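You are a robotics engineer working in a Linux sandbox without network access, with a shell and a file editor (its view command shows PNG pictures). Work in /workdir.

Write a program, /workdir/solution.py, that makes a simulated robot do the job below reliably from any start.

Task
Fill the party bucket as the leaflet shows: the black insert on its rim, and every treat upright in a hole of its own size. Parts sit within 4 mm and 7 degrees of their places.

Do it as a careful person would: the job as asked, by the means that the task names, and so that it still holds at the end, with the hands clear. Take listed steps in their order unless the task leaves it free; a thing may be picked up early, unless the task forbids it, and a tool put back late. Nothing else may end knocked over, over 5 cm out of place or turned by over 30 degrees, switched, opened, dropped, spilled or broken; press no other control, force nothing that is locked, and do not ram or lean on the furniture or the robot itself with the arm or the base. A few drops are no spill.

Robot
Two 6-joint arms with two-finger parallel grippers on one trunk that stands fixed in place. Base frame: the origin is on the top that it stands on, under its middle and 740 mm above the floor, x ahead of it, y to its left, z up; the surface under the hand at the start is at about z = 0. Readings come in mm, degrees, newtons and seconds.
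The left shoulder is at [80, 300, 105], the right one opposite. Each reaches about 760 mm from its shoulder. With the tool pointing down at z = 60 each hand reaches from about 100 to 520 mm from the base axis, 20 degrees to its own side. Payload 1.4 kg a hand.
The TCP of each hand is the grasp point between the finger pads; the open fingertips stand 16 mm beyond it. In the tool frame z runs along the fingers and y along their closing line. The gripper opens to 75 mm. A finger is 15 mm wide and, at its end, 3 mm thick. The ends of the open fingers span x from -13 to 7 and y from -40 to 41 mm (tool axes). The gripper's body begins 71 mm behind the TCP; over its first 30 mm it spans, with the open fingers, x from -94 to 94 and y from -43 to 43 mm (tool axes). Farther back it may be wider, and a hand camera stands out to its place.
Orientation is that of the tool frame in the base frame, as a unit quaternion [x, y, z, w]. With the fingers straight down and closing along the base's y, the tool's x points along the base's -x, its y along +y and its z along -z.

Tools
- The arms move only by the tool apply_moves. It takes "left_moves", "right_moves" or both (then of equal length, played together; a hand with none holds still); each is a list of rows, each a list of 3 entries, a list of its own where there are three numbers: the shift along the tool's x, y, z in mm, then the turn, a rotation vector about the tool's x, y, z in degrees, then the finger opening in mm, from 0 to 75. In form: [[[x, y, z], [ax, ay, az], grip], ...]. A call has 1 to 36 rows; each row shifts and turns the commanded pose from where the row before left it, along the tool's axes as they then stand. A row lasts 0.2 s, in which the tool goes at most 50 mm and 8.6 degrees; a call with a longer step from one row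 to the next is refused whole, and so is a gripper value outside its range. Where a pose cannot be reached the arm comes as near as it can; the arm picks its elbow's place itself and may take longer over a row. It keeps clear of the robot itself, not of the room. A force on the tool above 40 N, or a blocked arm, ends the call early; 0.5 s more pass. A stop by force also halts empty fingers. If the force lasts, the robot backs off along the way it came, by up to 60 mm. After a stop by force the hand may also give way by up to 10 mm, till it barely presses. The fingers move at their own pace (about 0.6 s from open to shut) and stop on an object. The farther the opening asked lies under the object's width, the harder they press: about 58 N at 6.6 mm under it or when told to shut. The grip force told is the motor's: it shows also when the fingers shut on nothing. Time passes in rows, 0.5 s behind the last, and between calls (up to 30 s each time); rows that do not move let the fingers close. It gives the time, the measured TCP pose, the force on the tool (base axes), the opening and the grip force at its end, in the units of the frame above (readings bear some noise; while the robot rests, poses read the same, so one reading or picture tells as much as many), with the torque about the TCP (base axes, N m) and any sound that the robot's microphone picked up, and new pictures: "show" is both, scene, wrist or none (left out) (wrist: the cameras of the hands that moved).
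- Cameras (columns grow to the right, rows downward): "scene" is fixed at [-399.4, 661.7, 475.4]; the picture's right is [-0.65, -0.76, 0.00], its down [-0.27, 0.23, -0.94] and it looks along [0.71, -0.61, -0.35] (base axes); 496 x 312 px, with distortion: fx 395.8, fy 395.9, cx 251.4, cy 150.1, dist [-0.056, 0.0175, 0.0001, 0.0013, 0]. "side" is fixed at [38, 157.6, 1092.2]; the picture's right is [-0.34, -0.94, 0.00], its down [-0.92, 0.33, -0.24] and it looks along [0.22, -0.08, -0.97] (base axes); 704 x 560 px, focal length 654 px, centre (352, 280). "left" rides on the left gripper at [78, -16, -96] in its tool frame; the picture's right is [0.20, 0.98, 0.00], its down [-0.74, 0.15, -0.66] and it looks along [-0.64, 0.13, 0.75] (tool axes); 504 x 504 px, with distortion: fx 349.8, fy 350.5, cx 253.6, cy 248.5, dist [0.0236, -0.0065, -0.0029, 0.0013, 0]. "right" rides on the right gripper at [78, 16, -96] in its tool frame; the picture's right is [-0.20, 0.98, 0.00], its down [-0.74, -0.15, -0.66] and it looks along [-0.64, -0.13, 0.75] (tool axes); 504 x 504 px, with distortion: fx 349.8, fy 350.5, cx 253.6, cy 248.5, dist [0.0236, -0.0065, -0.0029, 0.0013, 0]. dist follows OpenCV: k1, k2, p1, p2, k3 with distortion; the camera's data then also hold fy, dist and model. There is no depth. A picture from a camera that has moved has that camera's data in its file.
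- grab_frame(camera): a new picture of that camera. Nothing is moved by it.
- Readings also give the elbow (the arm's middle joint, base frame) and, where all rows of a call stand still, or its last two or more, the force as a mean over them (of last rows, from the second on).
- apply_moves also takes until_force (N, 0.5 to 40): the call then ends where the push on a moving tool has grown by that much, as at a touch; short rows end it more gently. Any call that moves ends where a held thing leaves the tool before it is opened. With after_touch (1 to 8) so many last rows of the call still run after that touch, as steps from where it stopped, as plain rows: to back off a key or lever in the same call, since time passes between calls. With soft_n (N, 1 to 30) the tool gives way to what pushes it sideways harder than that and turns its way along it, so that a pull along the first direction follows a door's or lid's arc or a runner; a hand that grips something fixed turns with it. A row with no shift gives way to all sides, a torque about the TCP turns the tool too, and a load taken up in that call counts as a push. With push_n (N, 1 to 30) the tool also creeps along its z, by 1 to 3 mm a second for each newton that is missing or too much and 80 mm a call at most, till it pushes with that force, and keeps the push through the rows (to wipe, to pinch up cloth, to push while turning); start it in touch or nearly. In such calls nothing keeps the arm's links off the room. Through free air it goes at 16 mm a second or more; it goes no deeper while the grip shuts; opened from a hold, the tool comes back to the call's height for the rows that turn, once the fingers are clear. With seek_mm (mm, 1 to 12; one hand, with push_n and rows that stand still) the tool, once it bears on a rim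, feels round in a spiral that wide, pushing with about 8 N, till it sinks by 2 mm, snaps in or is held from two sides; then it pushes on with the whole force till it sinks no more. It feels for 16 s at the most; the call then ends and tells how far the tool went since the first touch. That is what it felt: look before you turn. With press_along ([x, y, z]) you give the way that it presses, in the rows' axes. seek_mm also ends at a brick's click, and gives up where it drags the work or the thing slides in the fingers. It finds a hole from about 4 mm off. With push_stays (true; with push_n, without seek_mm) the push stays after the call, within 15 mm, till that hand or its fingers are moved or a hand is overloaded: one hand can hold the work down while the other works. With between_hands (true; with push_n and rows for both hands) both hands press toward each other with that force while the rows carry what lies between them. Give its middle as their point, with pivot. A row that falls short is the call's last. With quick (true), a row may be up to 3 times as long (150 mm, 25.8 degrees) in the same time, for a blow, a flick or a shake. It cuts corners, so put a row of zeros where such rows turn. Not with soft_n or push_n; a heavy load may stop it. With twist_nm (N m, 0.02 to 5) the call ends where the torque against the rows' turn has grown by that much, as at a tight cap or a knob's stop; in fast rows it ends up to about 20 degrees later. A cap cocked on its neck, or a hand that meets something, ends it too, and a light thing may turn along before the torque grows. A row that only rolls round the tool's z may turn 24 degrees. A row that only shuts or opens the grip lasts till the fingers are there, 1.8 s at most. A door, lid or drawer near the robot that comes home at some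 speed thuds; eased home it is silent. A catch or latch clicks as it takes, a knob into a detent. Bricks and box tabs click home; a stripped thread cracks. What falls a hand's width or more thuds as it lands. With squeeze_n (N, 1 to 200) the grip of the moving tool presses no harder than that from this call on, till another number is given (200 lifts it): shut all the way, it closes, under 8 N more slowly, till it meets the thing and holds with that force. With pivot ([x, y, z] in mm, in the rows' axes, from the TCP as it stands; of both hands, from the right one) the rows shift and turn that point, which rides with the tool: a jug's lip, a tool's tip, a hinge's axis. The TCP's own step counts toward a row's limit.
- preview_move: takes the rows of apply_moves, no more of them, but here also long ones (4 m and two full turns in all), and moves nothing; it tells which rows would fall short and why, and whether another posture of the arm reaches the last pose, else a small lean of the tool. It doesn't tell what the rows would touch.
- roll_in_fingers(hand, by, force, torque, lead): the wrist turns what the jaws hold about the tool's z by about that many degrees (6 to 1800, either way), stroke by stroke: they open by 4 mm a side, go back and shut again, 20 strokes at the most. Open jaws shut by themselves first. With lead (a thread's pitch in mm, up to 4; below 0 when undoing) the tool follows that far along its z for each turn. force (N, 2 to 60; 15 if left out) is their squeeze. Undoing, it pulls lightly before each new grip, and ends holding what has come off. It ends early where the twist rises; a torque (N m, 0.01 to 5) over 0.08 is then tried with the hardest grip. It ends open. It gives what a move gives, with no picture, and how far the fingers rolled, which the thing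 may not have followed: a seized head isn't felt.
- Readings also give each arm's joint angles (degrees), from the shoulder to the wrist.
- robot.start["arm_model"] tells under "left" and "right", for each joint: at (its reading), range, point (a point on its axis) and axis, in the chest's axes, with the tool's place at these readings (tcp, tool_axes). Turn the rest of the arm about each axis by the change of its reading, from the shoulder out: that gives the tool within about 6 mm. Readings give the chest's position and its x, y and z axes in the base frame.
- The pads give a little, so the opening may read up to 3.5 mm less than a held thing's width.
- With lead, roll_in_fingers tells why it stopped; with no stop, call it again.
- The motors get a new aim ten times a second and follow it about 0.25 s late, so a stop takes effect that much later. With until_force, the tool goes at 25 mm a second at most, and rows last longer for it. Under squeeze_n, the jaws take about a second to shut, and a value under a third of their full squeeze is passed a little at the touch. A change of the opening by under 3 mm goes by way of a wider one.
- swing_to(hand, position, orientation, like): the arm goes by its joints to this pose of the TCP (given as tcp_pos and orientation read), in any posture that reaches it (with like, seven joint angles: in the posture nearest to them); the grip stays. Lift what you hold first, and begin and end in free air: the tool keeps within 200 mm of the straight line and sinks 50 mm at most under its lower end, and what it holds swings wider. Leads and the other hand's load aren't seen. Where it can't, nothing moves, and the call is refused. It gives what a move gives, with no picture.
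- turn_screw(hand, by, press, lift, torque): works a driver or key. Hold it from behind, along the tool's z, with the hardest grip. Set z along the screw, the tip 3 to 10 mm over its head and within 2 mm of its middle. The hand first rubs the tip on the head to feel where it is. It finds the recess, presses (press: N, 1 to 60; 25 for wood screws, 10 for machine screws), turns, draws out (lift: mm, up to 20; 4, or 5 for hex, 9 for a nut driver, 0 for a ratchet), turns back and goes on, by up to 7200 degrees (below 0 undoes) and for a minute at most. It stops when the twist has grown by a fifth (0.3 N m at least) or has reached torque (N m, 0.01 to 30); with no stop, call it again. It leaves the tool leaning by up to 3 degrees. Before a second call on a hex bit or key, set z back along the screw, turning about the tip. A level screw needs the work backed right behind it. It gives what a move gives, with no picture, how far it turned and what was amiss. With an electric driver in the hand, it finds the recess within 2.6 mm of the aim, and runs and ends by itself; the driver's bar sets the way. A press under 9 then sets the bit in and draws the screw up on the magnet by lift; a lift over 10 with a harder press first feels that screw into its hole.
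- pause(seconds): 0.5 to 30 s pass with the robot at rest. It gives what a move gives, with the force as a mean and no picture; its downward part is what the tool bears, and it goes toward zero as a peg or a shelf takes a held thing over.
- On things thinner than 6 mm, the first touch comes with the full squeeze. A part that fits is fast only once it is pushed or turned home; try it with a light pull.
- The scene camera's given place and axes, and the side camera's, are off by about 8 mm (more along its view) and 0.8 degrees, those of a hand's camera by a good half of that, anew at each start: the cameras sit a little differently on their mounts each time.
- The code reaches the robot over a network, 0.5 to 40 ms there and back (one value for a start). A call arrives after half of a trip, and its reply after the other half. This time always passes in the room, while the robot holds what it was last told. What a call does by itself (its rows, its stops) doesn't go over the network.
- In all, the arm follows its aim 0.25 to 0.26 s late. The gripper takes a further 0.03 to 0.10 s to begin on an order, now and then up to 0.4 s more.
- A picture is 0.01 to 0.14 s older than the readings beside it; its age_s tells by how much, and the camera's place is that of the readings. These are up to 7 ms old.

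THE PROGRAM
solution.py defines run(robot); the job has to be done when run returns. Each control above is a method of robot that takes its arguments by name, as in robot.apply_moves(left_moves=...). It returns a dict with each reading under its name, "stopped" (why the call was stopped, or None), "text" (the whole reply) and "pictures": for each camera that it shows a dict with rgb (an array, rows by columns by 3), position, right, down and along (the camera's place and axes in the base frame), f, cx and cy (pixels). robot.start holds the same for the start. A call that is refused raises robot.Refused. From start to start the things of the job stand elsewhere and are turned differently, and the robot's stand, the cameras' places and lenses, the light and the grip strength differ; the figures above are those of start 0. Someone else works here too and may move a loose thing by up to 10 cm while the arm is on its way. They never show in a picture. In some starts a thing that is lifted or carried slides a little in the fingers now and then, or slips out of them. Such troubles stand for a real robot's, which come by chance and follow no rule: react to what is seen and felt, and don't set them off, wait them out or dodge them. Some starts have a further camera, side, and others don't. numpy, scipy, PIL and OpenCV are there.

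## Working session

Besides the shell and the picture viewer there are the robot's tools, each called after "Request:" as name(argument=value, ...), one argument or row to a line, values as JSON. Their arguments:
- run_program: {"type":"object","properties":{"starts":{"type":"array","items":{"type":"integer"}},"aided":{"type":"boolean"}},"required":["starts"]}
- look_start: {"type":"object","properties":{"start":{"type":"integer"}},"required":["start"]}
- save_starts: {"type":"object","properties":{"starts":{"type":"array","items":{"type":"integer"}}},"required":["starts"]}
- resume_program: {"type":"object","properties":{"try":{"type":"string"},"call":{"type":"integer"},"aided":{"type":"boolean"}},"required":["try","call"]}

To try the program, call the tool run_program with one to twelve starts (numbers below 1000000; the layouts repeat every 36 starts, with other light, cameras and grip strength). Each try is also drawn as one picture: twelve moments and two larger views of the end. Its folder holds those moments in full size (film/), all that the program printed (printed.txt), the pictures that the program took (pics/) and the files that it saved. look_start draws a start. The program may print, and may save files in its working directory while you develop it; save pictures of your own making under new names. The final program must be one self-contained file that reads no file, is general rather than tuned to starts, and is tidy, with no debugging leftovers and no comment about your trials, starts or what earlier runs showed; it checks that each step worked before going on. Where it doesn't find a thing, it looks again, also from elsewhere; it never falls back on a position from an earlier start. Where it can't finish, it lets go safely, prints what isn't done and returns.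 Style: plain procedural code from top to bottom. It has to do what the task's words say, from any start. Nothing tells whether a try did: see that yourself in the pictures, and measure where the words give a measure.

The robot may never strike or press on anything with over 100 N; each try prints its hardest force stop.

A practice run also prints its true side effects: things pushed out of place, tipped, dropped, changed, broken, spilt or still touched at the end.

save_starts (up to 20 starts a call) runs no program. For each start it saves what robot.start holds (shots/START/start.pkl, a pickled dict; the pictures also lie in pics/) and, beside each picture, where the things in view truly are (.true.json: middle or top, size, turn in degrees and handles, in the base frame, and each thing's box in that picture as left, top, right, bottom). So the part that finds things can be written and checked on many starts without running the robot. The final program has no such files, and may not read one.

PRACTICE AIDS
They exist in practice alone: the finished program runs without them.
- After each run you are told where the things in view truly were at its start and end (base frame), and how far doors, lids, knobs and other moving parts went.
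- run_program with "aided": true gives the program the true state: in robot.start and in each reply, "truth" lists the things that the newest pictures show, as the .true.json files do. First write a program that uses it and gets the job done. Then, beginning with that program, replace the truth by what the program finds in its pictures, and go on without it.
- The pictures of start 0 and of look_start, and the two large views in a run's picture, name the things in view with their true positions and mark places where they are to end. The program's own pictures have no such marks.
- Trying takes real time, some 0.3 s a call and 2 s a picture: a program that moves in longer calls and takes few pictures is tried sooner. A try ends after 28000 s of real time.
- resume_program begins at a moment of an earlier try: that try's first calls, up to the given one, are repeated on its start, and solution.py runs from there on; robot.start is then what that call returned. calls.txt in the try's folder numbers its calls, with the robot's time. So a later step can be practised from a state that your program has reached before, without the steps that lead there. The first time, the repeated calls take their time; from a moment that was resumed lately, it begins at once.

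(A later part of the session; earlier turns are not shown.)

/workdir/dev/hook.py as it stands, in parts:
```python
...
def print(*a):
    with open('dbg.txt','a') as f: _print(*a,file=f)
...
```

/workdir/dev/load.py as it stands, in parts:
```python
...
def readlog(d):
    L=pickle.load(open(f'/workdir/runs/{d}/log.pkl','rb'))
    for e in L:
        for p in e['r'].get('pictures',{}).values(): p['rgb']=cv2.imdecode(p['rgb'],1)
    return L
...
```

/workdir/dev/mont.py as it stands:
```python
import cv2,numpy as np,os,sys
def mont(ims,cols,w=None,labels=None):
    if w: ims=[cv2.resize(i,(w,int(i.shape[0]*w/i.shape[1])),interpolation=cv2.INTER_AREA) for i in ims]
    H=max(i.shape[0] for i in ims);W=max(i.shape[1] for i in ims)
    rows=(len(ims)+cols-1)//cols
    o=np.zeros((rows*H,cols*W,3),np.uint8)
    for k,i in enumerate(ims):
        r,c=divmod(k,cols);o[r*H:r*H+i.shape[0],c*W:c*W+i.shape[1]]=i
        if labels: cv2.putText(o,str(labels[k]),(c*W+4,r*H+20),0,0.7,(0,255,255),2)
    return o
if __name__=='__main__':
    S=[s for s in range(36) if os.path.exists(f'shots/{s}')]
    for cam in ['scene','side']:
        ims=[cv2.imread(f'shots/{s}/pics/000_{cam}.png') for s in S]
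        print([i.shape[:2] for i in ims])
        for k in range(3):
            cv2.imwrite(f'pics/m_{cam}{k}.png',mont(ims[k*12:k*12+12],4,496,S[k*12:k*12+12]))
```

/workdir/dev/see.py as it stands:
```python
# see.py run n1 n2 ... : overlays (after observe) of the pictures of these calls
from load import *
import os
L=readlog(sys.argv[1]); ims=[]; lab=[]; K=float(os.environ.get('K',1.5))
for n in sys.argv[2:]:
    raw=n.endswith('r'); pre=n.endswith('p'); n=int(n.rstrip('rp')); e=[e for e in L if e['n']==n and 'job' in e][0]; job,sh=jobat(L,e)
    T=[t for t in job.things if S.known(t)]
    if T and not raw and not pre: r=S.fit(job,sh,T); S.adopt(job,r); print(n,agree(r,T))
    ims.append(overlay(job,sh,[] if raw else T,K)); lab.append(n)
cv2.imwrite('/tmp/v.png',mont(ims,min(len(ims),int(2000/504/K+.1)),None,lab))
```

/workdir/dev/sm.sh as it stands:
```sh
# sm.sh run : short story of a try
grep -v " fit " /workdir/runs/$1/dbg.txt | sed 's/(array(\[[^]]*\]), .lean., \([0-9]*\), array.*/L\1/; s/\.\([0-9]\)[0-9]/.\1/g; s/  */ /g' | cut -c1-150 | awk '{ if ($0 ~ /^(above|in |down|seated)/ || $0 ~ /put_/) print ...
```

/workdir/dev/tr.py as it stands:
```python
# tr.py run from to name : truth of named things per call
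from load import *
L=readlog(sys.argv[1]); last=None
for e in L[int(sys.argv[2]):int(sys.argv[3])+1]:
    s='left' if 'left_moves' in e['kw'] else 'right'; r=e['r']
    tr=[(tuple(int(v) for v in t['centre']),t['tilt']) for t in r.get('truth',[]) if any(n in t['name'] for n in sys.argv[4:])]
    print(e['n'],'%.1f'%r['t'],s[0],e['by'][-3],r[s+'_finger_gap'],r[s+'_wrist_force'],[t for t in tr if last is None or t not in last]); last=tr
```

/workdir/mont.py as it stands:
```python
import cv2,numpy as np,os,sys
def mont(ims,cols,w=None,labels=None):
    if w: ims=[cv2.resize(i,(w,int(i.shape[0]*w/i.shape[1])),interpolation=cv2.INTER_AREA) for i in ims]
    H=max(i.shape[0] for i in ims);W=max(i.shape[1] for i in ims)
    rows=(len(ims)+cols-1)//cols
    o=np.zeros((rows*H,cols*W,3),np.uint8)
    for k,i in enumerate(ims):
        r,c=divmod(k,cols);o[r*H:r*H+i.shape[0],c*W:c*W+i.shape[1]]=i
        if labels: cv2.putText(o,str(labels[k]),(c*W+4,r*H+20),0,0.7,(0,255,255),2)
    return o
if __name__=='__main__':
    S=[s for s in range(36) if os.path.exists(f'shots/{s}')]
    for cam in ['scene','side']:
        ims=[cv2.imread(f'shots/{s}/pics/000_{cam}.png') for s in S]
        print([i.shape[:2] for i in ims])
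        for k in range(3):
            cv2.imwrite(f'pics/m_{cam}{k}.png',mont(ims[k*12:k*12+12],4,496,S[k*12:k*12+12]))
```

Request:
run_program(
  starts=[1,2,3,4,6,7,9,10,12,15,21,33],
  aided=true,
)

```text
start 1: the program ran to its end; ended at 721 s after 473 calls; force stops 0; side effects: none; picture: runs/019_start1/film.png
truly, at the start (base frame, mm): party bucket middle [335.0, 130.0, 72.0], turned -167.0 degrees; treat insert middle [272.0, 408.0, 25.0], turned -67.0 degrees; sweet tube middle [281.0, -39.0, 45.0], turned 76.0 degrees; sweet tube middle [299.0, -94.0, 45.0], turned 113.0 degrees; sweet tube middle [316.0, -149.0, 45.0], turned 150.0 degrees; sweet tube middle [334.0, -204.0, 45.0], turned -173.0 degrees; bubble tube middle [220.0, -58.0, 43.0], turned -72.0 degrees; bubble tube middle [238.0, -113.0, 43.0], turned -35.0 degrees; bubble tube middle [255.0, -169.0, 43.0], turned 2.0 degrees; bubble tube middle [273.0, -224.0, 43.0], turned 39.0 degrees; pumpkin lollipop middle [342.0, -21.0, 54.0], turned -136.0 degrees; pumpkin lollipop middle [361.0, -76.0, 54.0], turned -99.0 degrees; pumpkin lollipop middle [379.0, -130.0, 54.0], turned -62.0 degrees; pumpkin lollipop middle [397.0, -184.0, 54.0], turned -25.0 degrees; ball of twine middle [246.0, -352.0, 36.0], turned -73.0 degrees; treat block middle [308.0, -121.0, 13.0], turned -72.0 degrees
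truly, at the end (base frame, mm): party bucket middle [243.0, 111.0, 72.0], turned -166.0 degrees; treat insert middle [242.0, 110.0, 144.0], turned -139.0 degrees; sweet tube middle [281.0, 65.0, 163.0], turned 55.0 degrees; sweet tube middle [287.0, 150.0, 163.0], turned 151.0 degrees; sweet tube middle [202.0, 156.0, 163.0], turned 143.0 degrees; sweet tube middle [197.0, 71.0, 163.0], turned -120.0 degrees; bubble tube middle [303.0, 106.0, 161.0], turned -19.0 degrees; bubble tube middle [180.0, 115.0, 161.0], turned 18.0 degrees; bubble tube middle [246.0, 172.0, 161.0], turned -14.0 degrees; bubble tube middle [238.0, 49.0, 161.0], turned 77.0 degrees; pumpkin lollipop middle [273.0, 108.0, 173.0], turned -165.0 degrees; pumpkin lollipop middle [213.0, 114.0, 173.0], turned -106.0 degrees; pumpkin lollipop middle [245.0, 139.0, 173.0], turned -47.0 degrees; pumpkin lollipop middle [241.0, 83.0, 173.0], turned 20.0 degrees; ball of twine middle [246.0, -352.0, 36.0], turned -73.0 degrees; treat block middle [308.0, -121.0, 13.0], turned -72.0 degrees

start 2: the program ran to its end; ended at 747 s after 472 calls; force stops 0; side effects: none; picture: runs/019_start2/film.png
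truly, at the start (base frame, mm): party bucket middle [318.0, 125.0, 72.0], turned -180.0 degrees; treat insert middle [336.0, 354.0, 25.0], turned -72.0 degrees; sweet tube middle [355.0, -19.0, 45.0], turned 53.0 degrees; sweet tube middle [350.0, -77.0, 45.0], turned 90.0 degrees; sweet tube middle [345.0, -135.0, 45.0], turned 127.0 degrees; sweet tube middle [340.0, -192.0, 45.0], turned 164.0 degrees; bubble tube middle [291.0, -14.0, 43.0], turned -95.0 degrees; bubble tube middle [286.0, -71.0, 43.0], turned -58.0 degrees; bubble tube middle [281.0, -129.0, 43.0], turned -21.0 degrees; bubble tube middle [276.0, -187.0, 43.0], turned 16.0 degrees; pumpkin lollipop middle [418.0, -26.0, 54.0], turned -159.0 degrees; pumpkin lollipop middle [414.0, -84.0, 54.0], turned -122.0 degrees; pumpkin lollipop middle [410.0, -141.0, 54.0], turned -85.0 degrees; pumpkin lollipop middle [405.0, -198.0, 54.0], turned -48.0 degrees; ball of twine middle [255.0, -286.0, 36.0], turned -85.0 degrees; leaflet middle [593.0, 396.0, 133.0], turned -98.0 degrees
truly, at the end (base frame, mm): party bucket middle [308.0, 130.0, 72.0], turned -177.0 degrees; treat insert middle [307.0, 130.0, 144.0], turned -108.0 degrees; sweet tube middle [364.0, 111.0, 163.0], turned 39.0 degrees; sweet tube middle [250.0, 149.0, 163.0], turned 106.0 degrees; sweet tube middle [325.0, 186.0, 163.0], turned 128.0 degrees; sweet tube middle [288.0, 73.0, 163.0], turned -142.0 degrees; bubble tube middle [251.0, 102.0, 161.0], turned -116.0 degrees; bubble tube middle [335.0, 74.0, 161.0], turned -64.0 degrees; bubble tube middle [362.0, 157.0, 161.0], turned 56.0 degrees; bubble tube middle [279.0, 185.0, 161.0], turned 24.0 degrees; pumpkin lollipop middle [321.0, 103.0, 173.0], turned -158.0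 degrees; pumpkin lollipop middle [296.0, 157.0, 173.0], turned -107.0 degrees; pumpkin lollipop middle [334.0, 144.0, 173.0], turned -62.0 degrees; pumpkin lollipop middle [280.0, 115.0, 173.0], turned -2.0 degrees; ball of twine middle [255.0, -286.0, 36.0], turned -85.0 degrees; treat block middle [347.0, -106.0, 13.0], turned -95.0 degrees

start 3: the program ran to its end; ended at 1124 s after 372 calls; force stops 0; side effects: treat insert on the floor; party lolly on the floor; party lolly on the floor; party lolly on the floor; party bucket is still touched; party lolly is still touched; picture: runs/019_start3/film.png
truly, at the start (base frame, mm): party bucket middle [302.0, 117.0, 72.0], turned 180.0 degrees; treat insert middle [300.0, 377.0, 25.0], turned -67.0 degrees; sweet tube middle [173.0, -26.0, 45.0], turned 69.0 degrees; sweet tube middle [185.0, -82.0, 45.0], turned 106.0 degrees; sweet tube middle [196.0, -139.0, 45.0], turned 143.0 degrees; sweet tube middle [207.0, -196.0, 45.0], turned -180.0 degrees; bubble tube middle [111.0, -38.0, 43.0], turned -79.0 degrees; bubble tube middle [122.0, -95.0, 43.0], turned -42.0 degrees; bubble tube middle [133.0, -152.0, 43.0], turned -5.0 degrees; bubble tube middle [145.0, -209.0, 43.0], turned 32.0 degrees; pumpkin lollipop middle [236.0, -15.0, 54.0], turned -143.0 degrees; pumpkin lollipop middle [249.0, -71.0, 54.0], turned -106.0 degrees; pumpkin lollipop middle [261.0, -127.0, 54.0], turned -69.0 degrees; pumpkin lollipop middle [272.0, -183.0, 54.0], turned -32.0 degrees; leaflet middle [567.0, 267.0, 133.0], turned -95.0 degrees; ball of twine middle [237.0, -339.0, 36.0], turned -67.0 degrees
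truly, at the end (base frame, mm): party bucket middle [144.0, 135.0, 78.0], turned -84.0 degrees; treat insert middle [-178.0, 111.0, -689.0], turned 140.0 degrees; sweet tube middle [173.0, -26.0, 45.0], turned 69.0 degrees; sweet tube middle [185.0, -82.0, 45.0], turned 106.0 degrees; sweet tube middle [196.0, -139.0, 45.0], turned 143.0 degrees; sweet tube middle [207.0, -196.0, 45.0], turned -180.0 degrees; bubble tube middle [111.0, -38.0, 43.0], turned -79.0 degrees; bubble tube middle [122.0, -95.0, 43.0], turned -42.0 degrees; bubble tube middle [133.0, -152.0, 43.0], turned -5.0 degrees; bubble tube middle [145.0, -209.0, 43.0], turned 32.0 degrees; pumpkin lollipop middle [-542.0, -204.0, -731.0], turned -5.0 degrees; pumpkin lollipop middle [-461.0, 162.0, -731.0], turned 72.0 degrees; pumpkin lollipop middle [302.0, 302.0, 335.0], turned -6.0 degrees; pumpkin lollipop middle [-219.0, 106.0, -696.0], turned -63.0 degrees; ball of twine middle [237.0, -339.0, 36.0], turned -67.0 degrees; leaflet middle [567.0, 267.0, 133.0], turned -95.0 degrees

start 4: the program ran to its end; ended at 699 s after 469 calls; force stops 0; side effects: none; picture: runs/019_start4/film.png
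truly, at the start (base frame, mm): party bucket middle [295.0, 125.0, 72.0], turned 180.0 degrees; treat insert middle [334.0, 338.0, 25.0], turned -77.0 degrees; sweet tube middle [355.0, -17.0, 45.0], turned 65.0 degrees; sweet tube middle [362.0, -75.0, 45.0], turned 102.0 degrees; sweet tube middle [368.0, -132.0, 45.0], turned 139.0 degrees; sweet tube middle [375.0, -190.0, 45.0], turned 176.0 degrees; bubble tube middle [291.0, -25.0, 43.0], turned -83.0 degrees; bubble tube middle [298.0, -82.0, 43.0], turned -46.0 degrees; bubble tube middle [305.0, -140.0, 43.0], turned -9.0 degrees; bubble tube middle [312.0, -197.0, 43.0], turned 28.0 degrees; pumpkin lollipop middle [418.0, -11.0, 54.0], turned -147.0 degrees; pumpkin lollipop middle [426.0, -69.0, 54.0], turned -110.0 degrees; pumpkin lollipop middle [434.0, -125.0, 54.0], turned -73.0 degrees; pumpkin lollipop middle [441.0, -182.0, 54.0], turned -36.0 degrees; ball of twine middle [321.0, -343.0, 36.0], turned -101.0 degrees; leaflet middle [572.0, 276.0, 133.0], turned -90.0 degrees
truly, at the end (base frame, mm): party bucket middle [295.0, 124.0, 72.0], turned 179.0 degrees; treat insert middle [294.0, 124.0, 144.0], turned -119.0 degrees; sweet tube middle [240.0, 153.0, 163.0], turned 29.0 degrees; sweet tube middle [346.0, 95.0, 163.0], turned 119.0 degrees; sweet tube middle [322.0, 177.0, 163.0], turned 118.0 degrees; sweet tube middle [264.0, 71.0, 163.0], turned -144.0 degrees; bubble tube middle [234.0, 107.0, 161.0], turned -105.0 degrees; bubble tube middle [353.0, 142.0, 161.0], turned 16.0 degrees; bubble tube middle [276.0, 184.0, 161.0], turned -15.0 degrees; bubble tube middle [311.0, 65.0, 161.0], turned 90.0 degrees; pumpkin lollipop middle [287.0, 154.0, 173.0], turned -167.0 degrees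; pumpkin lollipop middle [323.0, 134.0, 173.0], turned -100.0 degrees; pumpkin lollipop middle [267.0, 118.0, 173.0], turned -34.0 degrees; pumpkin lollipop middle [301.0, 96.0, 173.0], turned 4.0 degrees; ball of twine middle [321.0, -343.0, 36.0], turned -101.0 degrees; leaflet middle [572.0, 276.0, 133.0], turned -90.0 degrees

start 6: the program ran to its end; ended at 748 s after 478 calls; force stops 0; side effects: none; picture: runs/019_start6/film.png
truly, at the start (base frame, mm): party bucket middle [300.0, 139.0, 72.0], turned 177.0 degrees; treat insert middle [307.0, 392.0, 25.0], turned -86.0 degrees; sweet tube middle [345.0, -46.0, 45.0], turned 52.0 degrees; sweet tube middle [339.0, -104.0, 45.0], turned 89.0 degrees; sweet tube middle [333.0, -162.0, 45.0], turned 126.0 degrees; sweet tube middle [327.0, -219.0, 45.0], turned 163.0 degrees; bubble tube middle [282.0, -39.0, 43.0], turned -96.0 degrees; bubble tube middle [275.0, -97.0, 43.0], turned -59.0 degrees; bubble tube middle [269.0, -155.0, 43.0], turned -22.0 degrees; bubble tube middle [263.0, -212.0, 43.0], turned 15.0 degrees; pumpkin lollipop middle [408.0, -55.0, 54.0], turned -160.0 degrees; pumpkin lollipop middle [403.0, -112.0, 54.0], turned -123.0 degrees; pumpkin lollipop middle [398.0, -169.0, 54.0], turned -86.0 degrees; pumpkin lollipop middle [392.0, -226.0, 54.0], turned -49.0 degrees; leaflet middle [549.0, 266.0, 133.0], turned -93.0 degrees; ball of twine middle [264.0, -330.0, 36.0], turned -117.0 degrees
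truly, at the end (base frame, mm): party bucket middle [297.0, 141.0, 72.0], turned 180.0 degrees; treat insert middle [296.0, 140.0, 144.0], turned -139.0 degrees; sweet tube middle [341.0, 180.0, 163.0], turned 77.0 degrees; sweet tube middle [335.0, 95.0, 163.0], turned 106.0 degrees; sweet tube middle [256.0, 186.0, 163.0], turned -180.0 degrees; sweet tube middle [250.0, 101.0, 163.0], turned -158.0 degrees; bubble tube middle [234.0, 144.0, 161.0], turned -48.0 degrees; bubble tube middle [358.0, 136.0, 161.0], turned -4.0 degrees; bubble tube middle [300.0, 202.0, 161.0], turned -34.0 degrees; bubble tube middle [291.0, 78.0, 161.0], turned 33.0 degrees; pumpkin lollipop middle [269.0, 142.0, 173.0], turned -173.0 degrees; pumpkin lollipop middle [299.0, 171.0, 173.0], turned -99.0 degrees; pumpkin lollipop middle [323.0, 139.0, 173.0], turned -61.0 degrees; pumpkin lollipop middle [296.0, 111.0, 173.0], turned -2.0 degrees; ball of twine middle [264.0, -330.0, 36.0], turned -117.0 degrees; leaflet middle [549.0, 266.0, 133.0], turned -93.0 degrees

start 7: the program ran to its end; ended at 731 s after 480 calls; force stops 0; side effects: none; picture: runs/019_start7/film.png
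truly, at the start (base frame, mm): party bucket middle [263.0, 122.0, 72.0], turned -180.0 degrees; treat insert middle [249.0, 364.0, 25.0], turned -63.0 degrees; sweet tube middle [279.0, -39.0, 45.0], turned 77.0 degrees; sweet tube middle [298.0, -94.0, 45.0], turned 114.0 degrees; sweet tube middle [317.0, -149.0, 45.0], turned 151.0 degrees; sweet tube middle [336.0, -204.0, 45.0], turned -172.0 degrees; bubble tube middle [218.0, -61.0, 43.0], turned -71.0 degrees; bubble tube middle [237.0, -115.0, 43.0], turned -34.0 degrees; bubble tube middle [257.0, -170.0, 43.0], turned 3.0 degrees; bubble tube middle [276.0, -225.0, 43.0], turned 40.0 degrees; pumpkin lollipop middle [339.0, -20.0, 54.0], turned -135.0 degrees; pumpkin lollipop middle [360.0, -74.0, 54.0], turned -98.0 degrees; pumpkin lollipop middle [379.0, -128.0, 54.0], turned -61.0 degrees; pumpkin lollipop middle [398.0, -181.0, 54.0], turned -24.0 degrees; ball of twine middle [317.0, -328.0, 36.0], turned -62.0 degrees; treat block middle [307.0, -122.0, 13.0], turned -71.0 degrees
truly, at the end (base frame, mm): party bucket middle [259.0, 124.0, 72.0], turned -179.0 degrees; treat insert middle [258.0, 124.0, 144.0], turned -137.0 degrees; sweet tube middle [301.0, 165.0, 163.0], turned 109.0 degrees; sweet tube middle [298.0, 80.0, 163.0], turned 116.0 degrees; sweet tube middle [216.0, 168.0, 163.0], turned 151.0 degrees; sweet tube middle [214.0, 82.0, 163.0], turned -124.0 degrees; bubble tube middle [196.0, 126.0, 161.0], turned -18.0 degrees; bubble tube middle [320.0, 122.0, 161.0], turned 35.0 degrees; bubble tube middle [259.0, 186.0, 161.0], turned -2.0 degrees; bubble tube middle [256.0, 62.0, 161.0], turned 73.0 degrees; pumpkin lollipop middle [258.0, 97.0, 173.0], turned -163.0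 degrees; pumpkin lollipop middle [288.0, 122.0, 173.0], turned -97.0 degrees; pumpkin lollipop middle [261.0, 153.0, 173.0], turned -46.0 degrees; pumpkin lollipop middle [230.0, 127.0, 173.0], turned 22.0 degrees; ball of twine middle [317.0, -328.0, 36.0], turned -62.0 degrees; treat block middle [307.0, -122.0, 13.0], turned -71.0 degrees

start 9: the program ran to its end; ended at 746 s after 487 calls; force stops 0; side effects: none; picture: runs/019_start9/film.png
truly, at the start (base frame, mm): party bucket middle [330.0, 144.0, 72.0], turned -175.0 degrees; treat insert middle [320.0, 381.0, 25.0], turned -61.0 degrees; sweet tube middle [253.0, -24.0, 45.0], turned 41.0 degrees; sweet tube middle [236.0, -80.0, 45.0], turned 78.0 degrees; sweet tube middle [219.0, -135.0, 45.0], turned 115.0 degrees; sweet tube middle [202.0, -191.0, 45.0], turned 152.0 degrees; bubble tube middle [191.0, -6.0, 43.0], turned -107.0 degrees; bubble tube middle [175.0, -61.0, 43.0], turned -70.0 degrees; bubble tube middle [158.0, -117.0, 43.0], turned -33.0 degrees; bubble tube middle [141.0, -172.0, 43.0], turned 4.0 degrees; pumpkin lollipop middle [313.0, -44.0, 54.0], turned -171.0 degrees; pumpkin lollipop middle [298.0, -100.0, 54.0], turned -134.0 degrees; pumpkin lollipop middle [282.0, -155.0, 54.0], turned -97.0 degrees; pumpkin lollipop middle [266.0, -209.0, 54.0], turned -60.0 degrees; ball of twine middle [273.0, -299.0, 36.0], turned -87.0 degrees; leaflet middle [575.0, 335.0, 133.0], turned -85.0 degrees
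truly, at the end (base frame, mm): party bucket middle [321.0, 144.0, 72.0], turned -177.0 degrees; treat insert middle [320.0, 144.0, 144.0], turned -123.0 degrees; sweet tube middle [287.0, 94.0, 163.0], turned 40.0 degrees; sweet tube middle [353.0, 194.0, 163.0], turned 136.0 degrees; sweet tube middle [270.0, 178.0, 163.0], turned 151.0 degrees; sweet tube middle [370.0, 111.0, 163.0], turned -179.0 degrees; bubble tube middle [380.0, 157.0, 161.0], turned -33.0 degrees; bubble tube middle [308.0, 205.0, 161.0], turned -65.0 degrees; bubble tube middle [259.0, 132.0, 161.0], turned 55.0 degrees; bubble tube middle [332.0, 83.0, 161.0], turned 10.0 degrees; pumpkin lollipop middle [291.0, 140.0, 173.0], turned -150.0 degrees; pumpkin lollipop middle [324.0, 117.0, 173.0], turned -106.0 degrees; pumpkin lollipop middle [350.0, 150.0, 173.0], turned -68.0 degrees; pumpkin lollipop middle [315.0, 172.0, 173.0], turned -18.0 degrees; ball of twine middle [273.0, -299.0, 36.0], turned -87.0 degrees; treat block middle [227.0, -108.0, 13.0], turned -107.0 degrees

start 10: the program ran to its end; ended at 687 s after 451 calls; force stops 0; side effects: none; picture: runs/019_start10/film.png
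truly, at the start (base frame, mm): party bucket middle [241.0, 76.0, 72.0], turned 149.0 degrees; treat insert middle [258.0, 378.0, 25.0], turned -78.0 degrees; sweet tube middle [263.0, -43.0, 45.0], turned 64.0 degrees; sweet tube middle [269.0, -101.0, 45.0], turned 101.0 degrees; sweet tube middle [274.0, -159.0, 45.0], turned 138.0 degrees; sweet tube middle [280.0, -217.0, 45.0], turned 175.0 degrees; bubble tube middle [199.0, -50.0, 43.0], turned -84.0 degrees; bubble tube middle [205.0, -107.0, 43.0], turned -47.0 degrees; bubble tube middle [210.0, -165.0, 43.0], turned -10.0 degrees; bubble tube middle [216.0, -223.0, 43.0], turned 27.0 degrees; pumpkin lollipop middle [327.0, -39.0, 54.0], turned -148.0 degrees; pumpkin lollipop middle [333.0, -97.0, 54.0], turned -111.0 degrees; pumpkin lollipop middle [340.0, -153.0, 54.0], turned -75.0 degrees; pumpkin lollipop middle [345.0, -210.0, 54.0], turned -38.0 degrees; leaflet middle [547.0, 233.0, 133.0], turned -98.0 degrees; ball of twine middle [232.0, -313.0, 36.0], turned -87.0 degrees
truly, at the end (base frame, mm): party bucket middle [241.0, 76.0, 72.0], turned 149.0 degrees; treat insert middle [241.0, 77.0, 144.0], turned -174.0 degrees; sweet tube middle [247.0, 17.0, 163.0], turned 71.0 degrees; sweet tube middle [300.0, 83.0, 163.0], turned 101.0 degrees; sweet tube middle [234.0, 136.0, 163.0], turned 167.0 degrees; sweet tube middle [181.0, 71.0, 163.0], turned -170.0 degrees; bubble tube middle [202.0, 29.0, 161.0], turned -160.0 degrees; bubble tube middle [289.0, 38.0, 161.0], turned -17.0 degrees; bubble tube middle [193.0, 116.0, 161.0], turned 29.0 degrees; bubble tube middle [280.0, 125.0, 161.0], turned 48.0 degrees; pumpkin lollipop middle [223.0, 53.0, 173.0], turned -118.0 degrees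; pumpkin lollipop middle [264.0, 57.0, 173.0], turned -156.0 degrees; pumpkin lollipop middle [257.0, 100.0, 173.0], turned -36.0 degrees; pumpkin lollipop middle [218.0, 95.0, 173.0], turned 7.0 degrees; ball of twine middle [232.0, -313.0, 36.0], turned -87.0 degrees; leaflet middle [547.0, 233.0, 133.0], turned -98.0 degrees

start 12: the program ran to its end; ended at 856 s after 508 calls; force stops 0; side effects: none; picture: runs/019_start12/film.png
truly, at the start (base frame, mm): party bucket middle [288.0, -74.0, 72.0], turned 176.0 degrees; treat insert middle [198.0, 139.0, 25.0], turned -86.0 degrees; sweet tube middle [298.0, -221.0, 45.0], turned 56.0 degrees; sweet tube middle [296.0, -279.0, 45.0], turned 93.0 degrees; sweet tube middle [295.0, -337.0, 45.0], turned 130.0 degrees; sweet tube middle [293.0, -395.0, 45.0], turned 167.0 degrees; bubble tube middle [234.0, -219.0, 43.0], turned -92.0 degrees; bubble tube middle [232.0, -277.0, 43.0], turned -55.0 degrees; bubble tube middle [231.0, -335.0, 43.0], turned -18.0 degrees; bubble tube middle [229.0, -393.0, 43.0], turned 19.0 degrees; pumpkin lollipop middle [362.0, -224.0, 54.0], turned -156.0 degrees; pumpkin lollipop middle [361.0, -282.0, 54.0], turned -119.0 degrees; pumpkin lollipop middle [360.0, -339.0, 54.0], turned -82.0 degrees; pumpkin lollipop middle [359.0, -396.0, 54.0], turned -45.0 degrees; long leg middle [369.0, 406.0, 37.0], turned -90.0 degrees; treat block middle [296.0, -308.0, 13.0], turned -92.0 degrees
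truly, at the end (base frame, mm): party bucket middle [289.0, -75.0, 72.0], turned 176.0 degrees; treat insert middle [289.0, -77.0, 144.0], turned -120.0 degrees; sweet tube middle [341.0, -107.0, 163.0], turned 65.0 degrees; sweet tube middle [259.0, -129.0, 163.0], turned 132.0 degrees; sweet tube middle [319.0, -25.0, 163.0], turned -160.0 degrees; sweet tube middle [237.0, -47.0, 163.0], turned -92.0 degrees; bubble tube middle [349.0, -61.0, 161.0], turned -157.0 degrees; bubble tube middle [272.0, -17.0, 161.0], turned -54.0 degrees; bubble tube middle [229.0, -93.0, 161.0], turned 67.0 degrees; bubble tube middle [229.0, -393.0, 43.0], turned 19.0 degrees; pumpkin lollipop middle [316.0, -67.0, 173.0], turned -124.0 degrees; pumpkin lollipop middle [295.0, -106.0, 173.0], turned -87.0 degrees; pumpkin lollipop middle [281.0, -49.0, 173.0], turned -20.0 degrees; pumpkin lollipop middle [261.0, -83.0, 173.0], turned 46.0 degrees; long leg middle [323.0, 406.0, 37.0], turned -90.0 degrees; short leg middle [277.0, 414.0, 35.0], turned -90.0 degrees

start 15: the program ran to its end; ended at 739 s after 476 calls; force stops 0; side effects: none; picture: runs/019_start15/film.png
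truly, at the start (base frame, mm): party bucket middle [307.0, -105.0, 72.0], turned 169.0 degrees; treat insert middle [177.0, 132.0, 25.0], turned -81.0 degrees; sweet tube middle [328.0, -257.0, 45.0], turned 58.0 degrees; sweet tube middle [328.0, -315.0, 45.0], turned 95.0 degrees; sweet tube middle [328.0, -373.0, 45.0], turned 132.0 degrees; sweet tube middle [327.0, -431.0, 45.0], turned 169.0 degrees; bubble tube middle [264.0, -257.0, 43.0], turned -90.0 degrees; bubble tube middle [264.0, -315.0, 43.0], turned -53.0 degrees; bubble tube middle [264.0, -373.0, 43.0], turned -16.0 degrees; bubble tube middle [263.0, -431.0, 43.0], turned 21.0 degrees; pumpkin lollipop middle [390.0, -259.0, 54.0], turned -154.0 degrees; pumpkin lollipop middle [393.0, -317.0, 54.0], turned -117.0 degrees; pumpkin lollipop middle [393.0, -374.0, 54.0], turned -80.0 degrees; pumpkin lollipop middle [393.0, -431.0, 54.0], turned -43.0 degrees; long leg middle [369.0, 406.0, 37.0], turned -90.0 degrees; long leg middle [323.0, 406.0, 37.0], turned -90.0 degrees
truly, at the end (base frame, mm): party bucket middle [308.0, -105.0, 72.0], turned 169.0 degrees; treat insert middle [308.0, -106.0, 144.0], turned -120.0 degrees; sweet tube middle [279.0, -158.0, 163.0], turned 88.0 degrees; sweet tube middle [360.0, -136.0, 163.0], turned 118.0 degrees; sweet tube middle [338.0, -54.0, 163.0], turned -152.0 degrees; sweet tube middle [256.0, -76.0, 163.0], turned -131.0 degrees; bubble tube middle [292.0, -46.0, 161.0], turned -127.0 degrees; bubble tube middle [249.0, -122.0, 161.0], turned -76.0 degrees; bubble tube middle [368.0, -89.0, 161.0], turned 44.0 degrees; bubble tube middle [324.0, -166.0, 161.0], turned 126.0 degrees; pumpkin lollipop middle [316.0, -131.0, 173.0], turned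 -137.0 degrees; pumpkin lollipop middle [301.0, -76.0, 173.0], turned -72.0 degrees; pumpkin lollipop middle [280.0, -111.0, 173.0], turned -28.0 degrees; pumpkin lollipop middle [338.0, -97.0, 173.0], turned 40.0 degrees; long leg middle [323.0, 406.0, 37.0], turned -90.0 degrees; short leg middle [277.0, 414.0, 35.0], turned -90.0 degrees

start 21: the program ran to its end; ended at 769 s after 477 calls; force stops 0; side effects: none; picture: runs/019_start21/film.png
truly, at the start (base frame, mm): party bucket middle [304.0, -186.0, 72.0], turned 179.0 degrees; treat insert middle [208.0, 84.0, 25.0], turned -75.0 degrees; sweet tube middle [381.0, -346.0, 45.0], turned 59.0 degrees; sweet tube middle [382.0, -404.0, 45.0], turned 96.0 degrees; sweet tube middle [382.0, -462.0, 45.0], turned 133.0 degrees; sweet tube middle [383.0, -520.0, 45.0], turned 170.0 degrees; bubble tube middle [317.0, -347.0, 43.0], turned -89.0 degrees; bubble tube middle [318.0, -405.0, 43.0], turned -52.0 degrees; bubble tube middle [318.0, -463.0, 43.0], turned -15.0 degrees; bubble tube middle [319.0, -521.0, 43.0], turned 22.0 degrees; pumpkin lollipop middle [445.0, -347.0, 54.0], turned -153.0 degrees; pumpkin lollipop middle [447.0, -405.0, 54.0], turned -116.0 degrees; pumpkin lollipop middle [448.0, -462.0, 54.0], turned -80.0 degrees; pumpkin lollipop middle [449.0, -519.0, 54.0], turned -43.0 degrees; long leg middle [369.0, 306.0, 37.0], turned -90.0 degrees; long leg middle [323.0, 306.0, 37.0], turned -90.0 degrees
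truly, at the end (base frame, mm): party bucket middle [304.0, -187.0, 72.0], turned 179.0 degrees; treat insert middle [303.0, -187.0, 144.0], turned -120.0 degrees; sweet tube middle [251.0, -157.0, 163.0], turned 88.0 degrees; sweet tube middle [333.0, -136.0, 163.0], turned 118.0 degrees; sweet tube middle [355.0, -217.0, 163.0], turned -168.0 degrees; sweet tube middle [273.0, -239.0, 163.0], turned -138.0 degrees; bubble tube middle [362.0, -172.0, 161.0], turned -68.0 degrees; bubble tube middle [287.0, -128.0, 161.0], turned -23.0 degrees; bubble tube middle [243.0, -203.0, 161.0], turned 23.0 degrees; bubble tube middle [320.0, -247.0, 161.0], turned 89.0 degrees; pumpkin lollipop middle [273.0, -196.0, 173.0], turned -118.0 degrees; pumpkin lollipop middle [333.0, -180.0, 173.0], turned -87.0 degrees; pumpkin lollipop middle [296.0, -161.0, 173.0], turned -18.0 degrees; pumpkin lollipop middle [309.0, -214.0, 173.0], turned -5.0 degrees; short leg middle [277.0, 314.0, 35.0], turned -90.0 degrees; long leg middle [323.0, 306.0, 37.0], turned -90.0 degrees

start 33: the program ran to its end; ended at 703 s after 474 calls; force stops 0; side effects: none; picture: runs/019_start33/film.png
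truly, at the start (base frame, mm): party bucket middle [217.0, -90.0, 72.0], turned -8.0 degrees; treat insert middle [297.0, -351.0, 25.0], turned 68.0 degrees; sweet tube middle [262.0, 52.0, 45.0], turned -123.0 degrees; sweet tube middle [263.0, 110.0, 45.0], turned -86.0 degrees; sweet tube middle [263.0, 168.0, 45.0], turned -49.0 degrees; sweet tube middle [264.0, 226.0, 45.0], turned -12.0 degrees; bubble tube middle [326.0, 51.0, 43.0], turned 89.0 degrees; bubble tube middle [327.0, 109.0, 43.0], turned 126.0 degrees; bubble tube middle [327.0, 167.0, 43.0], turned 163.0 degrees; bubble tube middle [328.0, 225.0, 43.0], turned -160.0 degrees; pumpkin lollipop middle [198.0, 55.0, 54.0], turned 25.0 degrees; pumpkin lollipop middle [198.0, 113.0, 54.0], turned 62.0 degrees; pumpkin lollipop middle [198.0, 170.0, 54.0], turned 99.0 degrees; pumpkin lollipop middle [198.0, 227.0, 54.0], turned 136.0 degrees; ball of twine middle [241.0, 352.0, 36.0], turned 75.0 degrees; treat block middle [263.0, 139.0, 13.0], turned 89.0 degrees
truly, at the end (base frame, mm): party bucket middle [217.0, -88.0, 72.0], turned -8.0 degrees; treat insert middle [217.0, -87.0, 144.0], turned 137.0 degrees; sweet tube middle [177.0, -132.0, 163.0], turned -157.0 degrees; sweet tube middle [258.0, -43.0, 163.0], turned -83.0 degrees; sweet tube middle [261.0, -128.0, 163.0], turned -98.0 degrees; sweet tube middle [173.0, -46.0, 163.0], turned -31.0 degrees; bubble tube middle [219.0, -149.0, 161.0], turned 161.0 degrees; bubble tube middle [279.0, -85.0, 161.0], turned 91.0 degrees; bubble tube middle [155.0, -90.0, 161.0], turned 115.0 degrees; bubble tube middle [215.0, -26.0, 161.0], turned 135.0 degrees; pumpkin lollipop middle [190.0, -88.0, 173.0], turned 59.0 degrees; pumpkin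 lollipop middle [246.0, -87.0, 173.0], turned 42.0 degrees; pumpkin lollipop middle [215.0, -59.0, 173.0], turned 80.0 degrees; pumpkin lollipop middle [218.0, -118.0, 173.0], turned 148.0 degrees; ball of twine middle [241.0, 352.0, 36.0], turned 75.0 degrees; treat block middle [263.0, 139.0, 13.0], turned 89.0 degrees
```

```bash
cd /workdir/dev && export OMP_NUM_THREADS=1 OPENBLAS_NUM_THREADS=1; sh sm.sh 019_start3 | cut -c1-250 | head -30; for s in 1 2 4 6 7 9 10 12 15 21 33; do echo "== $s"; grep -v " fit \|^\[\|^above\|^in \|^down\|^seated" ../runs/019_start$s/dbg.txt | cut -c1-130 | uniq -c | head -12; done
```

```text
[2] t=3 search
[11] t=32 take left insert L25 | [22] t=47 put_insert left | above [-0.8 0.2 32.8] [ 0.2 0.2 -22.4] | above [ 0.4 0.2 28.6] [ -0.1 0.3 -22.5] | in [ 0.1 -0.1 16.7] [ 0.1 0.0 -22.5] | down [1.0 0.3 1.9] [ -0.0 -0.2 -22.8 ] | seated [ 0.9 1.2 0.0 -0.4 
[37] t=71 take left lollipop0 L30 | [52] t=93 put_treat left insert 1 217.5 | above [ 0.0 -0.0 25.6] | in [ 0.6 0.5 13.0] | down [ 0.1 -0.7 7.3]
[74] t=121 take right lollipop3 L40 | [87] t=142 put_treat right insert 2 225.0
 REFIT 93 lollipop [ 2.8 -4.1 -0.0] [-2.8 -1.3 -0.1] 83 0.9 | above [ 1.4 -0.2 26.0] | in [-1.3 0.7 13.5] | down [ 0.5 -0.0 8.7]
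[112] t=178 take left lollipop1 L30 | [124] t=199 put_treat left insert 3 30.0 | above [-0.0 0.3 25.5] | in [-0.1 0.2 11.2] | down [ 1.6 -0.7 7.5]
[148] t=229 take left lollipop2 L30 | [161] t=251 put_treat left insert 0 307.5 | above [ 0.2 0.1 26.2] | in [ 2.3 -4.4 10.7] | down [ 2.9 -5.6 5.3]
the lollipop isn't in its hole | [178] t=277 put_treat left insert 0 307.5
the bucket isn't where it was
[182] t=293 search | [188] t=320 put_treat left insert 0 135.0
the bucket isn't where it was
[193] t=342 search
not all of the bucket, the insert and the block were found
[211] t=429 search
not all of the bucket, the insert and the block were found
[230] t=512 search
not all of the bucket, the insert and the block were found
[249] t=590 search | [263] t=655 put_treat left insert 0 255.0
the bucket isn't where it was
[267] t=675 search
not all of the bucket, the insert and the block were found
[290] t=758 search
not all of the bucket, the insert and the block were found
[308] t=845 search
not all of the bucket, the insert and the block were found
[329] t=926 search
not all of the bucket, the insert and the block were found
 [351] STOP None ['joint 4 at its end (1 is at the shoulder); short by 5.0 mm and 0.0 degrees)']
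[352] t=1028 search
== 1
      1 calls 473 t 721.2 real 1022 cpu 142
== 2
      1 the lollipop isn't in its hole
      1   REFIT 458 bubble tube [-1.94 -0.22  1.97] [ 0.14 -1.78 -0.44] 40 0.85
      1 calls 472 t 747.2 real 1044 cpu 150
== 4
      1 calls 469 t 699.4 real 1007 cpu 140
== 6
      1 the lollipop isn't in its hole
      1 calls 478 t 748.0 real 1063 cpu 156
== 7
      1 calls 480 t 730.7 real 1024 cpu 144
== 9
      1 the insert has been moved
      1 the lollipop isn't in its hole
      1 calls 487 t 746.4 real 1059 cpu 155
== 10
      1 calls 451 t 686.9 real 962 cpu 138
== 12
      1 the fingers missed the insert
      1 the insert has been moved
     10 the block isn't where it was
      1 calls 508 t 855.5 real 1150 cpu 178
== 15
      5 no free way for the right hand
      1 calls 476 t 739.0 real 1090 cpu 170
== 21
      1 calls 477 t 768.5 real 1082 cpu 164
== 33
      1 calls 474 t 702.5 real 1016 cpu 137
```

View /workdir/runs/019_start3/film.png

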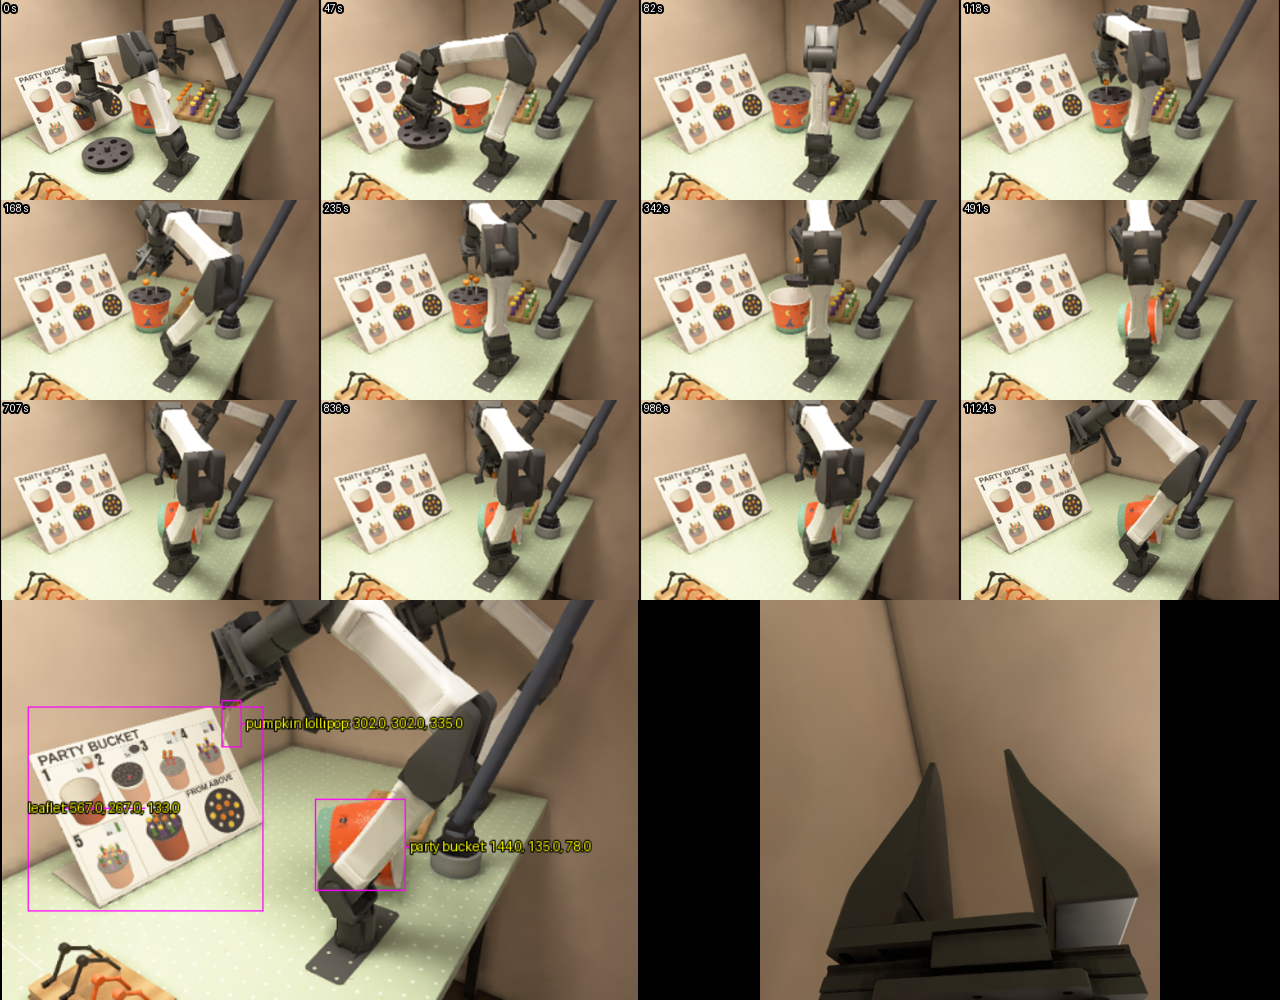

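```bash
cd /workdir/dev && export OMP_NUM_THREADS=1 OPENBLAS_NUM_THREADS=1 && python tr.py 019_start3 163 182 insert bucket lollipop | cut -c1-220; grep "^  \[1[67][0-9]\]" ../runs/019_start3/dbg.txt; K=1.3 python see.py 019_start3 170 175 176
```

```text
163 256.6 l travel 25.5 [-1.8, 0.5, -2.7] [((301, 117, 72), 0), ((302, 116, 144), 0), ((293, 146, 173), 3), ((310, 88, 173), 0), ((316, 133, 258), 3), ((274, 107, 173), 0)]
164 257.3 l look 25.5 [-0.5, 0.0, 0.1] [((316, 133, 259), 3)]
165 258.5 l travel 25.5 [0.5, -1.6, 2.6] [((330, 124, 211), 2)]
166 261.9 r travel 33.7 [2.4, -0.1, 3.2] []
167 262.6 r look 33.7 [1.1, 0.4, 0.3] []
168 263.4 l look 25.5 [0.7, -1.7, 0.8] []
169 265.2 l settle 25.5 [1.0, -1.8, 0.3] [((331, 124, 201), 2)]
170 265.9 r look 33.7 [0.6, -0.6, 0.3] []
171 266.7 l look 25.5 [0.2, -1.1, 0.7] []
172 270.0 l settle 25.5 [0.0, -0.4, 0.9] [((331, 124, 200), 2)]
173 271.3 l lower 25.5 [-2.0, 0.4, 1.8] [((302, 117, 72), 0), ((294, 146, 173), 3), ((313, 87, 173), 3), ((331, 124, 195), 2), ((276, 106, 173), 2)]
174 272.4 l lower 25.5 [0.3, 0.2, 0.7] [((302, 117, 144), 0), ((293, 147, 173), 3), ((312, 89, 173), 3), ((332, 123, 184), 5), ((274, 108, 173), 1)]
175 273.4 l lower 25.5 [0.6, -1.2, -0.4] [((301, 118, 72), 0), ((300, 118, 144), 0), ((291, 148, 173), 3), ((311, 91, 173), 3), ((330, 125, 179), 5), ((274, 110, 173), 3)]
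176 274.1 r look 33.7 [0.3, 0.0, 0.6] []
177 274.8 l look 25.5 [0.0, -1.3, 1.3] []
178 276.8 l rise 25.5 [-2.2, 1.2, -3.2] [((297, 119, 72), 0), ((300, 111, 174), 10), ((280, 124, 207), 13), ((324, 86, 197), 14), ((323, 130, 211), 7), ((283, 83, 200), 14)]
179 281.1 r travel 33.7 [0.2, 2.5, -2.1] [((280, 124, 206), 13), ((324, 86, 197), 13), ((323, 130, 212), 7), ((283, 83, 199), 13)]
180 282.0 l travel 25.5 [-0.9, 1.9, -4.8] [((298, 112, 215), 9), ((273, 117, 246), 13), ((328, 95, 240), 12), ((312, 137, 254), 5), ((290, 80, 239), 12)]
181 282.7 l look 25.5 [0.4, 0.4, -1.5] [((299, 112, 215), 10), ((274, 116, 246), 13), ((329, 95, 240), 12), ((312, 137, 255), 5), ((291, 79, 239), 12)]
182 293.0 l rise 25.5 [-1.7, 0.6, -4.6] [((308, 110, 239), 11), ((282, 105, 269), 14), ((341, 104, 264), 13), ((311, 137, 280), 5), ((311, 76, 262), 13)]
  [164] l fit ins107:0.66/0.92 lol76:0.75 s=2.6
  [168] r fit buc94:0.94 ins218:0.93/0.90 blo25:0.96 lol19:1.00 s=1.7
  [168] r fit buc94:0.94 ins218:0.93/0.90 s=1.4
  [168] l fit ins144:0.72/0.80 lol53:0.89 s=1.6
  [171] r fit buc95:0.95 ins213:0.92/0.93 blo25:0.96 lol18:0.78 s=1.6
  [171] r fit buc95:0.95 ins216:0.93/0.91 s=0.8
  [171] l fit ins179:0.60/0.86 lol51:0.88 s=1.0
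  [177] r fit buc97:0.90 ins199:0.88/0.93 blo25:0.96 s=2.6
  [177] r fit buc97:0.90 ins199:0.88/0.93 s=2.5
  [177] l fit ins288:0.64/0.92 lol74:0.32 lol100:0.29 lol32:0.56 s=2.8
170 buc96:0.93 ins217:0.92/0.91 blo25:0.96 lol33:0.76 lol34:1.00 lol18:0.61 lol35:0.91 s=4.2Traceback (most recent call last):
  File "/workdir/dev/see.py", line 6, in <module>
    raw=n.endswith('r'); pre=n.endswith('p'); n=int(n.rstrip('rp')); e=[e for e in L if e['n']==n and 'job' in e][0]; job,sh=jobat(L,e)
                                                                       ~~~~~~~~~~~~~~~~~~~~~~~~~~~~~~~~~~~~~~~~~~^^^
IndexError: list index out of range
```

```bash
cd /workdir/dev && export OMP_NUM_THREADS=1 OPENBLAS_NUM_THREADS=1 && grep -n -B6 -A6 -m1 "block isn't" ../runs/019_start12/dbg.txt | cut -c1-200; grep -B3 -A2 "no free way" ../runs/019_start15/dbg.txt | cut -c1-170 | head -24;  python tr.py 019_start12 8 32 insert | grep "((" | cut -c1-100; python tr.py 019_start9 8 32 insert | grep "((" | head -3| cut -c1-100;  python tr.py 019_start1 0 32 bucket | grep "((" | head -3| cut -c1-100
```

```text
258-  [443] r fit buc21:1.00 ins198:0.95/0.86 s=2.1
259-[443] t=690 take right bubble tube3 (array([ 231.67, -391.67,   75.85]), 'lean', 50, array([  3., -25., 141.,  59., -50., -83.]))
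260-  [447] r fit  s=1.3
261-  [447] r fit  s=0.0
262-  [447] r fit  s=1.3
263-  [447] r fit bub42:0.26 s=0.2
264:the block isn't where it was
265-[448] t=704 search
266-  [450] r fit  s=0.0
267-  [450] r fit blo135:1.00 s=0.9
268-[450] t=708 take right bubble tube3 (array([ 234.03, -388.33,   75.05]), 'lean', 50, array([  4., -24., 140.,  60., -50., -86.]))
269-  [452] r fit  s=1.7
270-  [452] r fit  s=0.0
  [388] r fit blo153:1.00 s=1.5
  [390] r fit blo170:0.98 s=0.8
[398] t=592 put_treat right insert 0 0.0
no free way for the right hand
[399] t=606 put_treat right insert 0 0.0
no free way for the right hand
[400] t=615 put_treat right insert 0 0.0
no free way for the right hand
[401] t=624 put_treat right insert 0 0.0
  [406] r fit ins105:0.85/0.68 bub80:0.97 s=2.3
no free way for the right hand
[407] t=636 put_treat right insert 0 0.0
  [409] r fit ins109:0.90/0.71 bub71:0.92 s=1.4
no free way for the right hand
[410] t=642 put_treat right insert 0 0.0
  [412] r fit ins101:0.88/0.71 bub73:0.96 s=0.9
8 20.2 r search 75.1 [0.3, 0.1, 1.1] [((198, 139, 25), 0)]
15 32.7 r settle 27.1 [0.6, 1.4, 0.7] [((168, 98, 25), 0)]
16 33.5 r settle 27.1 [0.0, 0.1, 1.6] [((150, 74, 25), 0)]
8 19.8 r search 75.1 [0.4, 0.1, 0.0] [((320, 381, 25), 0)]
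15 34.3 l travel 26.9 [-2.0, -1.6, -0.4] [((259, 408, 25), 0)]
16 35.0 l look 26.9 [-0.3, -0.4, 0.4] [((240, 416, 25), 0)]
0 0.0 r _run_code 74.9 [-0.4, 0.4, 0.2] [((335, 130, 72), 0)]
4 9.3 l travel 74.8 [2.3, 0.3, 2.1] [((301, 123, 72), 0)]
5 10.0 l search 74.8 [0.8, 0.6, 0.6] [((246, 112, 72), 0)]
```

```bash
cd /workdir/dev && export OMP_NUM_THREADS=1 OPENBLAS_NUM_THREADS=1 && K=1.3 python see.py 019_start12 447p 450 452p; python - <<'E'
from load import *
L=readlog('019_start15')
for e in L[396:416]:
    s='left' if 'left_moves' in e['kw'] else 'right'; r=e['r']
    print(e['n'],s[0],e['by'][-4:-1],r[s+'_tcp_pos'],r[s+'_joint angles'])
E
```

```text
450  s=0.0
396 r ['g', 'take', 'set_grip'] [261.0, -378.9, 85.9] [-16.5, -29.7, 0.0, 137.2, 45.4, 103.0, 26.1]
397 r ['take', 'rise', 'go'] [260.6, -377.9, 108.6] [-16.3, -29.5, 0.0, 131.8, 51.1, 103.1, 26.3]
398 r ['take', 'rise', 'go'] [261.1, -377.0, 173.4] [-16.0, -27.6, 0.0, 116.0, 64.7, 103.2, 26.6]
399 r ['run', 'rise', 'go'] [260.8, -377.9, 212.5] [-16.3, -24.8, 0.0, 105.2, 72.6, 103.1, 26.3]
400 r ['run', 'rise', 'go'] [261.5, -377.4, 253.3] [-16.1, -20.6, 0.0, 92.4, 81.2, 103.1, 26.5]
401 r ['run', 'rise', 'go'] [260.9, -377.9, 273.5] [-16.2, -18.2, 0.0, 85.5, 85.7, 103.1, 26.4]
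402 r ['put_treat', 'travel', 'go'] [308.7, -192.5, 318.0] [25.5, -7.1, 0.0, 67.3, 86.5, 100.8, 29.3]
403 r ['put_treat', 'travel', 'go'] [287.6, -77.3, 321.0] [47.9, 1.4, 0.0, 59.7, 83.9, 103.8, 28.4]
404 r ['put_treat', 'travel', 'go'] [296.6, -86.9, 299.7] [45.6, 1.9, 0.0, 63.6, 83.2, 103.7, 27.2]
405 r ['put_treat', 'travel', 'go'] [297.5, -84.4, 290.0] [45.8, 3.6, 0.0, 63.5, 84.2, 103.8, 27.7]
406 r ['put_treat', 'look', 'take_shot'] [297.9, -84.8, 289.9] [45.7, 3.6, 0.0, 63.5, 84.2, 103.7, 27.7]
407 r ['run', 'rise', 'go'] [297.2, -85.4, 293.9] [45.8, 4.2, 0.0, 61.7, 85.5, 103.9, 27.6]
408 r ['put_treat', 'travel', 'go'] [294.9, -86.0, 289.1] [46.0, 3.4, 0.0, 63.7, 84.8, 104.1, 27.9]
409 r ['put_treat', 'look', 'take_shot'] [294.7, -86.2, 288.8] [46.0, 3.4, 0.0, 63.8, 84.7, 104.1, 27.9]
410 r ['run', 'rise', 'go'] [294.1, -86.7, 294.0] [46.0, 3.5, 0.0, 62.3, 85.6, 104.1, 27.9]
411 r ['put_treat', 'travel', 'go'] [293.2, -83.6, 289.4] [47.0, 3.5, 0.0, 63.5, 84.8, 105.0, 28.4]
412 r ['put_treat', 'look', 'take_shot'] [293.1, -83.9, 289.4] [47.0, 3.5, 0.0, 63.6, 84.8, 105.0, 28.4]
413 r ['put_treat', 'travel', 'go'] [208.6, -194.2, 509.4] [46.5, -29.2, 0.0, 56.2, 70.8, 108.6, 25.5]
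414 r ['put_treat', 'travel', 'go'] [365.3, -69.9, 252.0] [40.1, 7.1, 0.0, 71.7, 67.0, 102.8, 21.8]
415 r ['put_treat', 'travel', 'go'] [359.9, -79.2, 247.6] [39.4, 9.1, 0.0, 68.7, 72.5, 102.2, 21.3]
```

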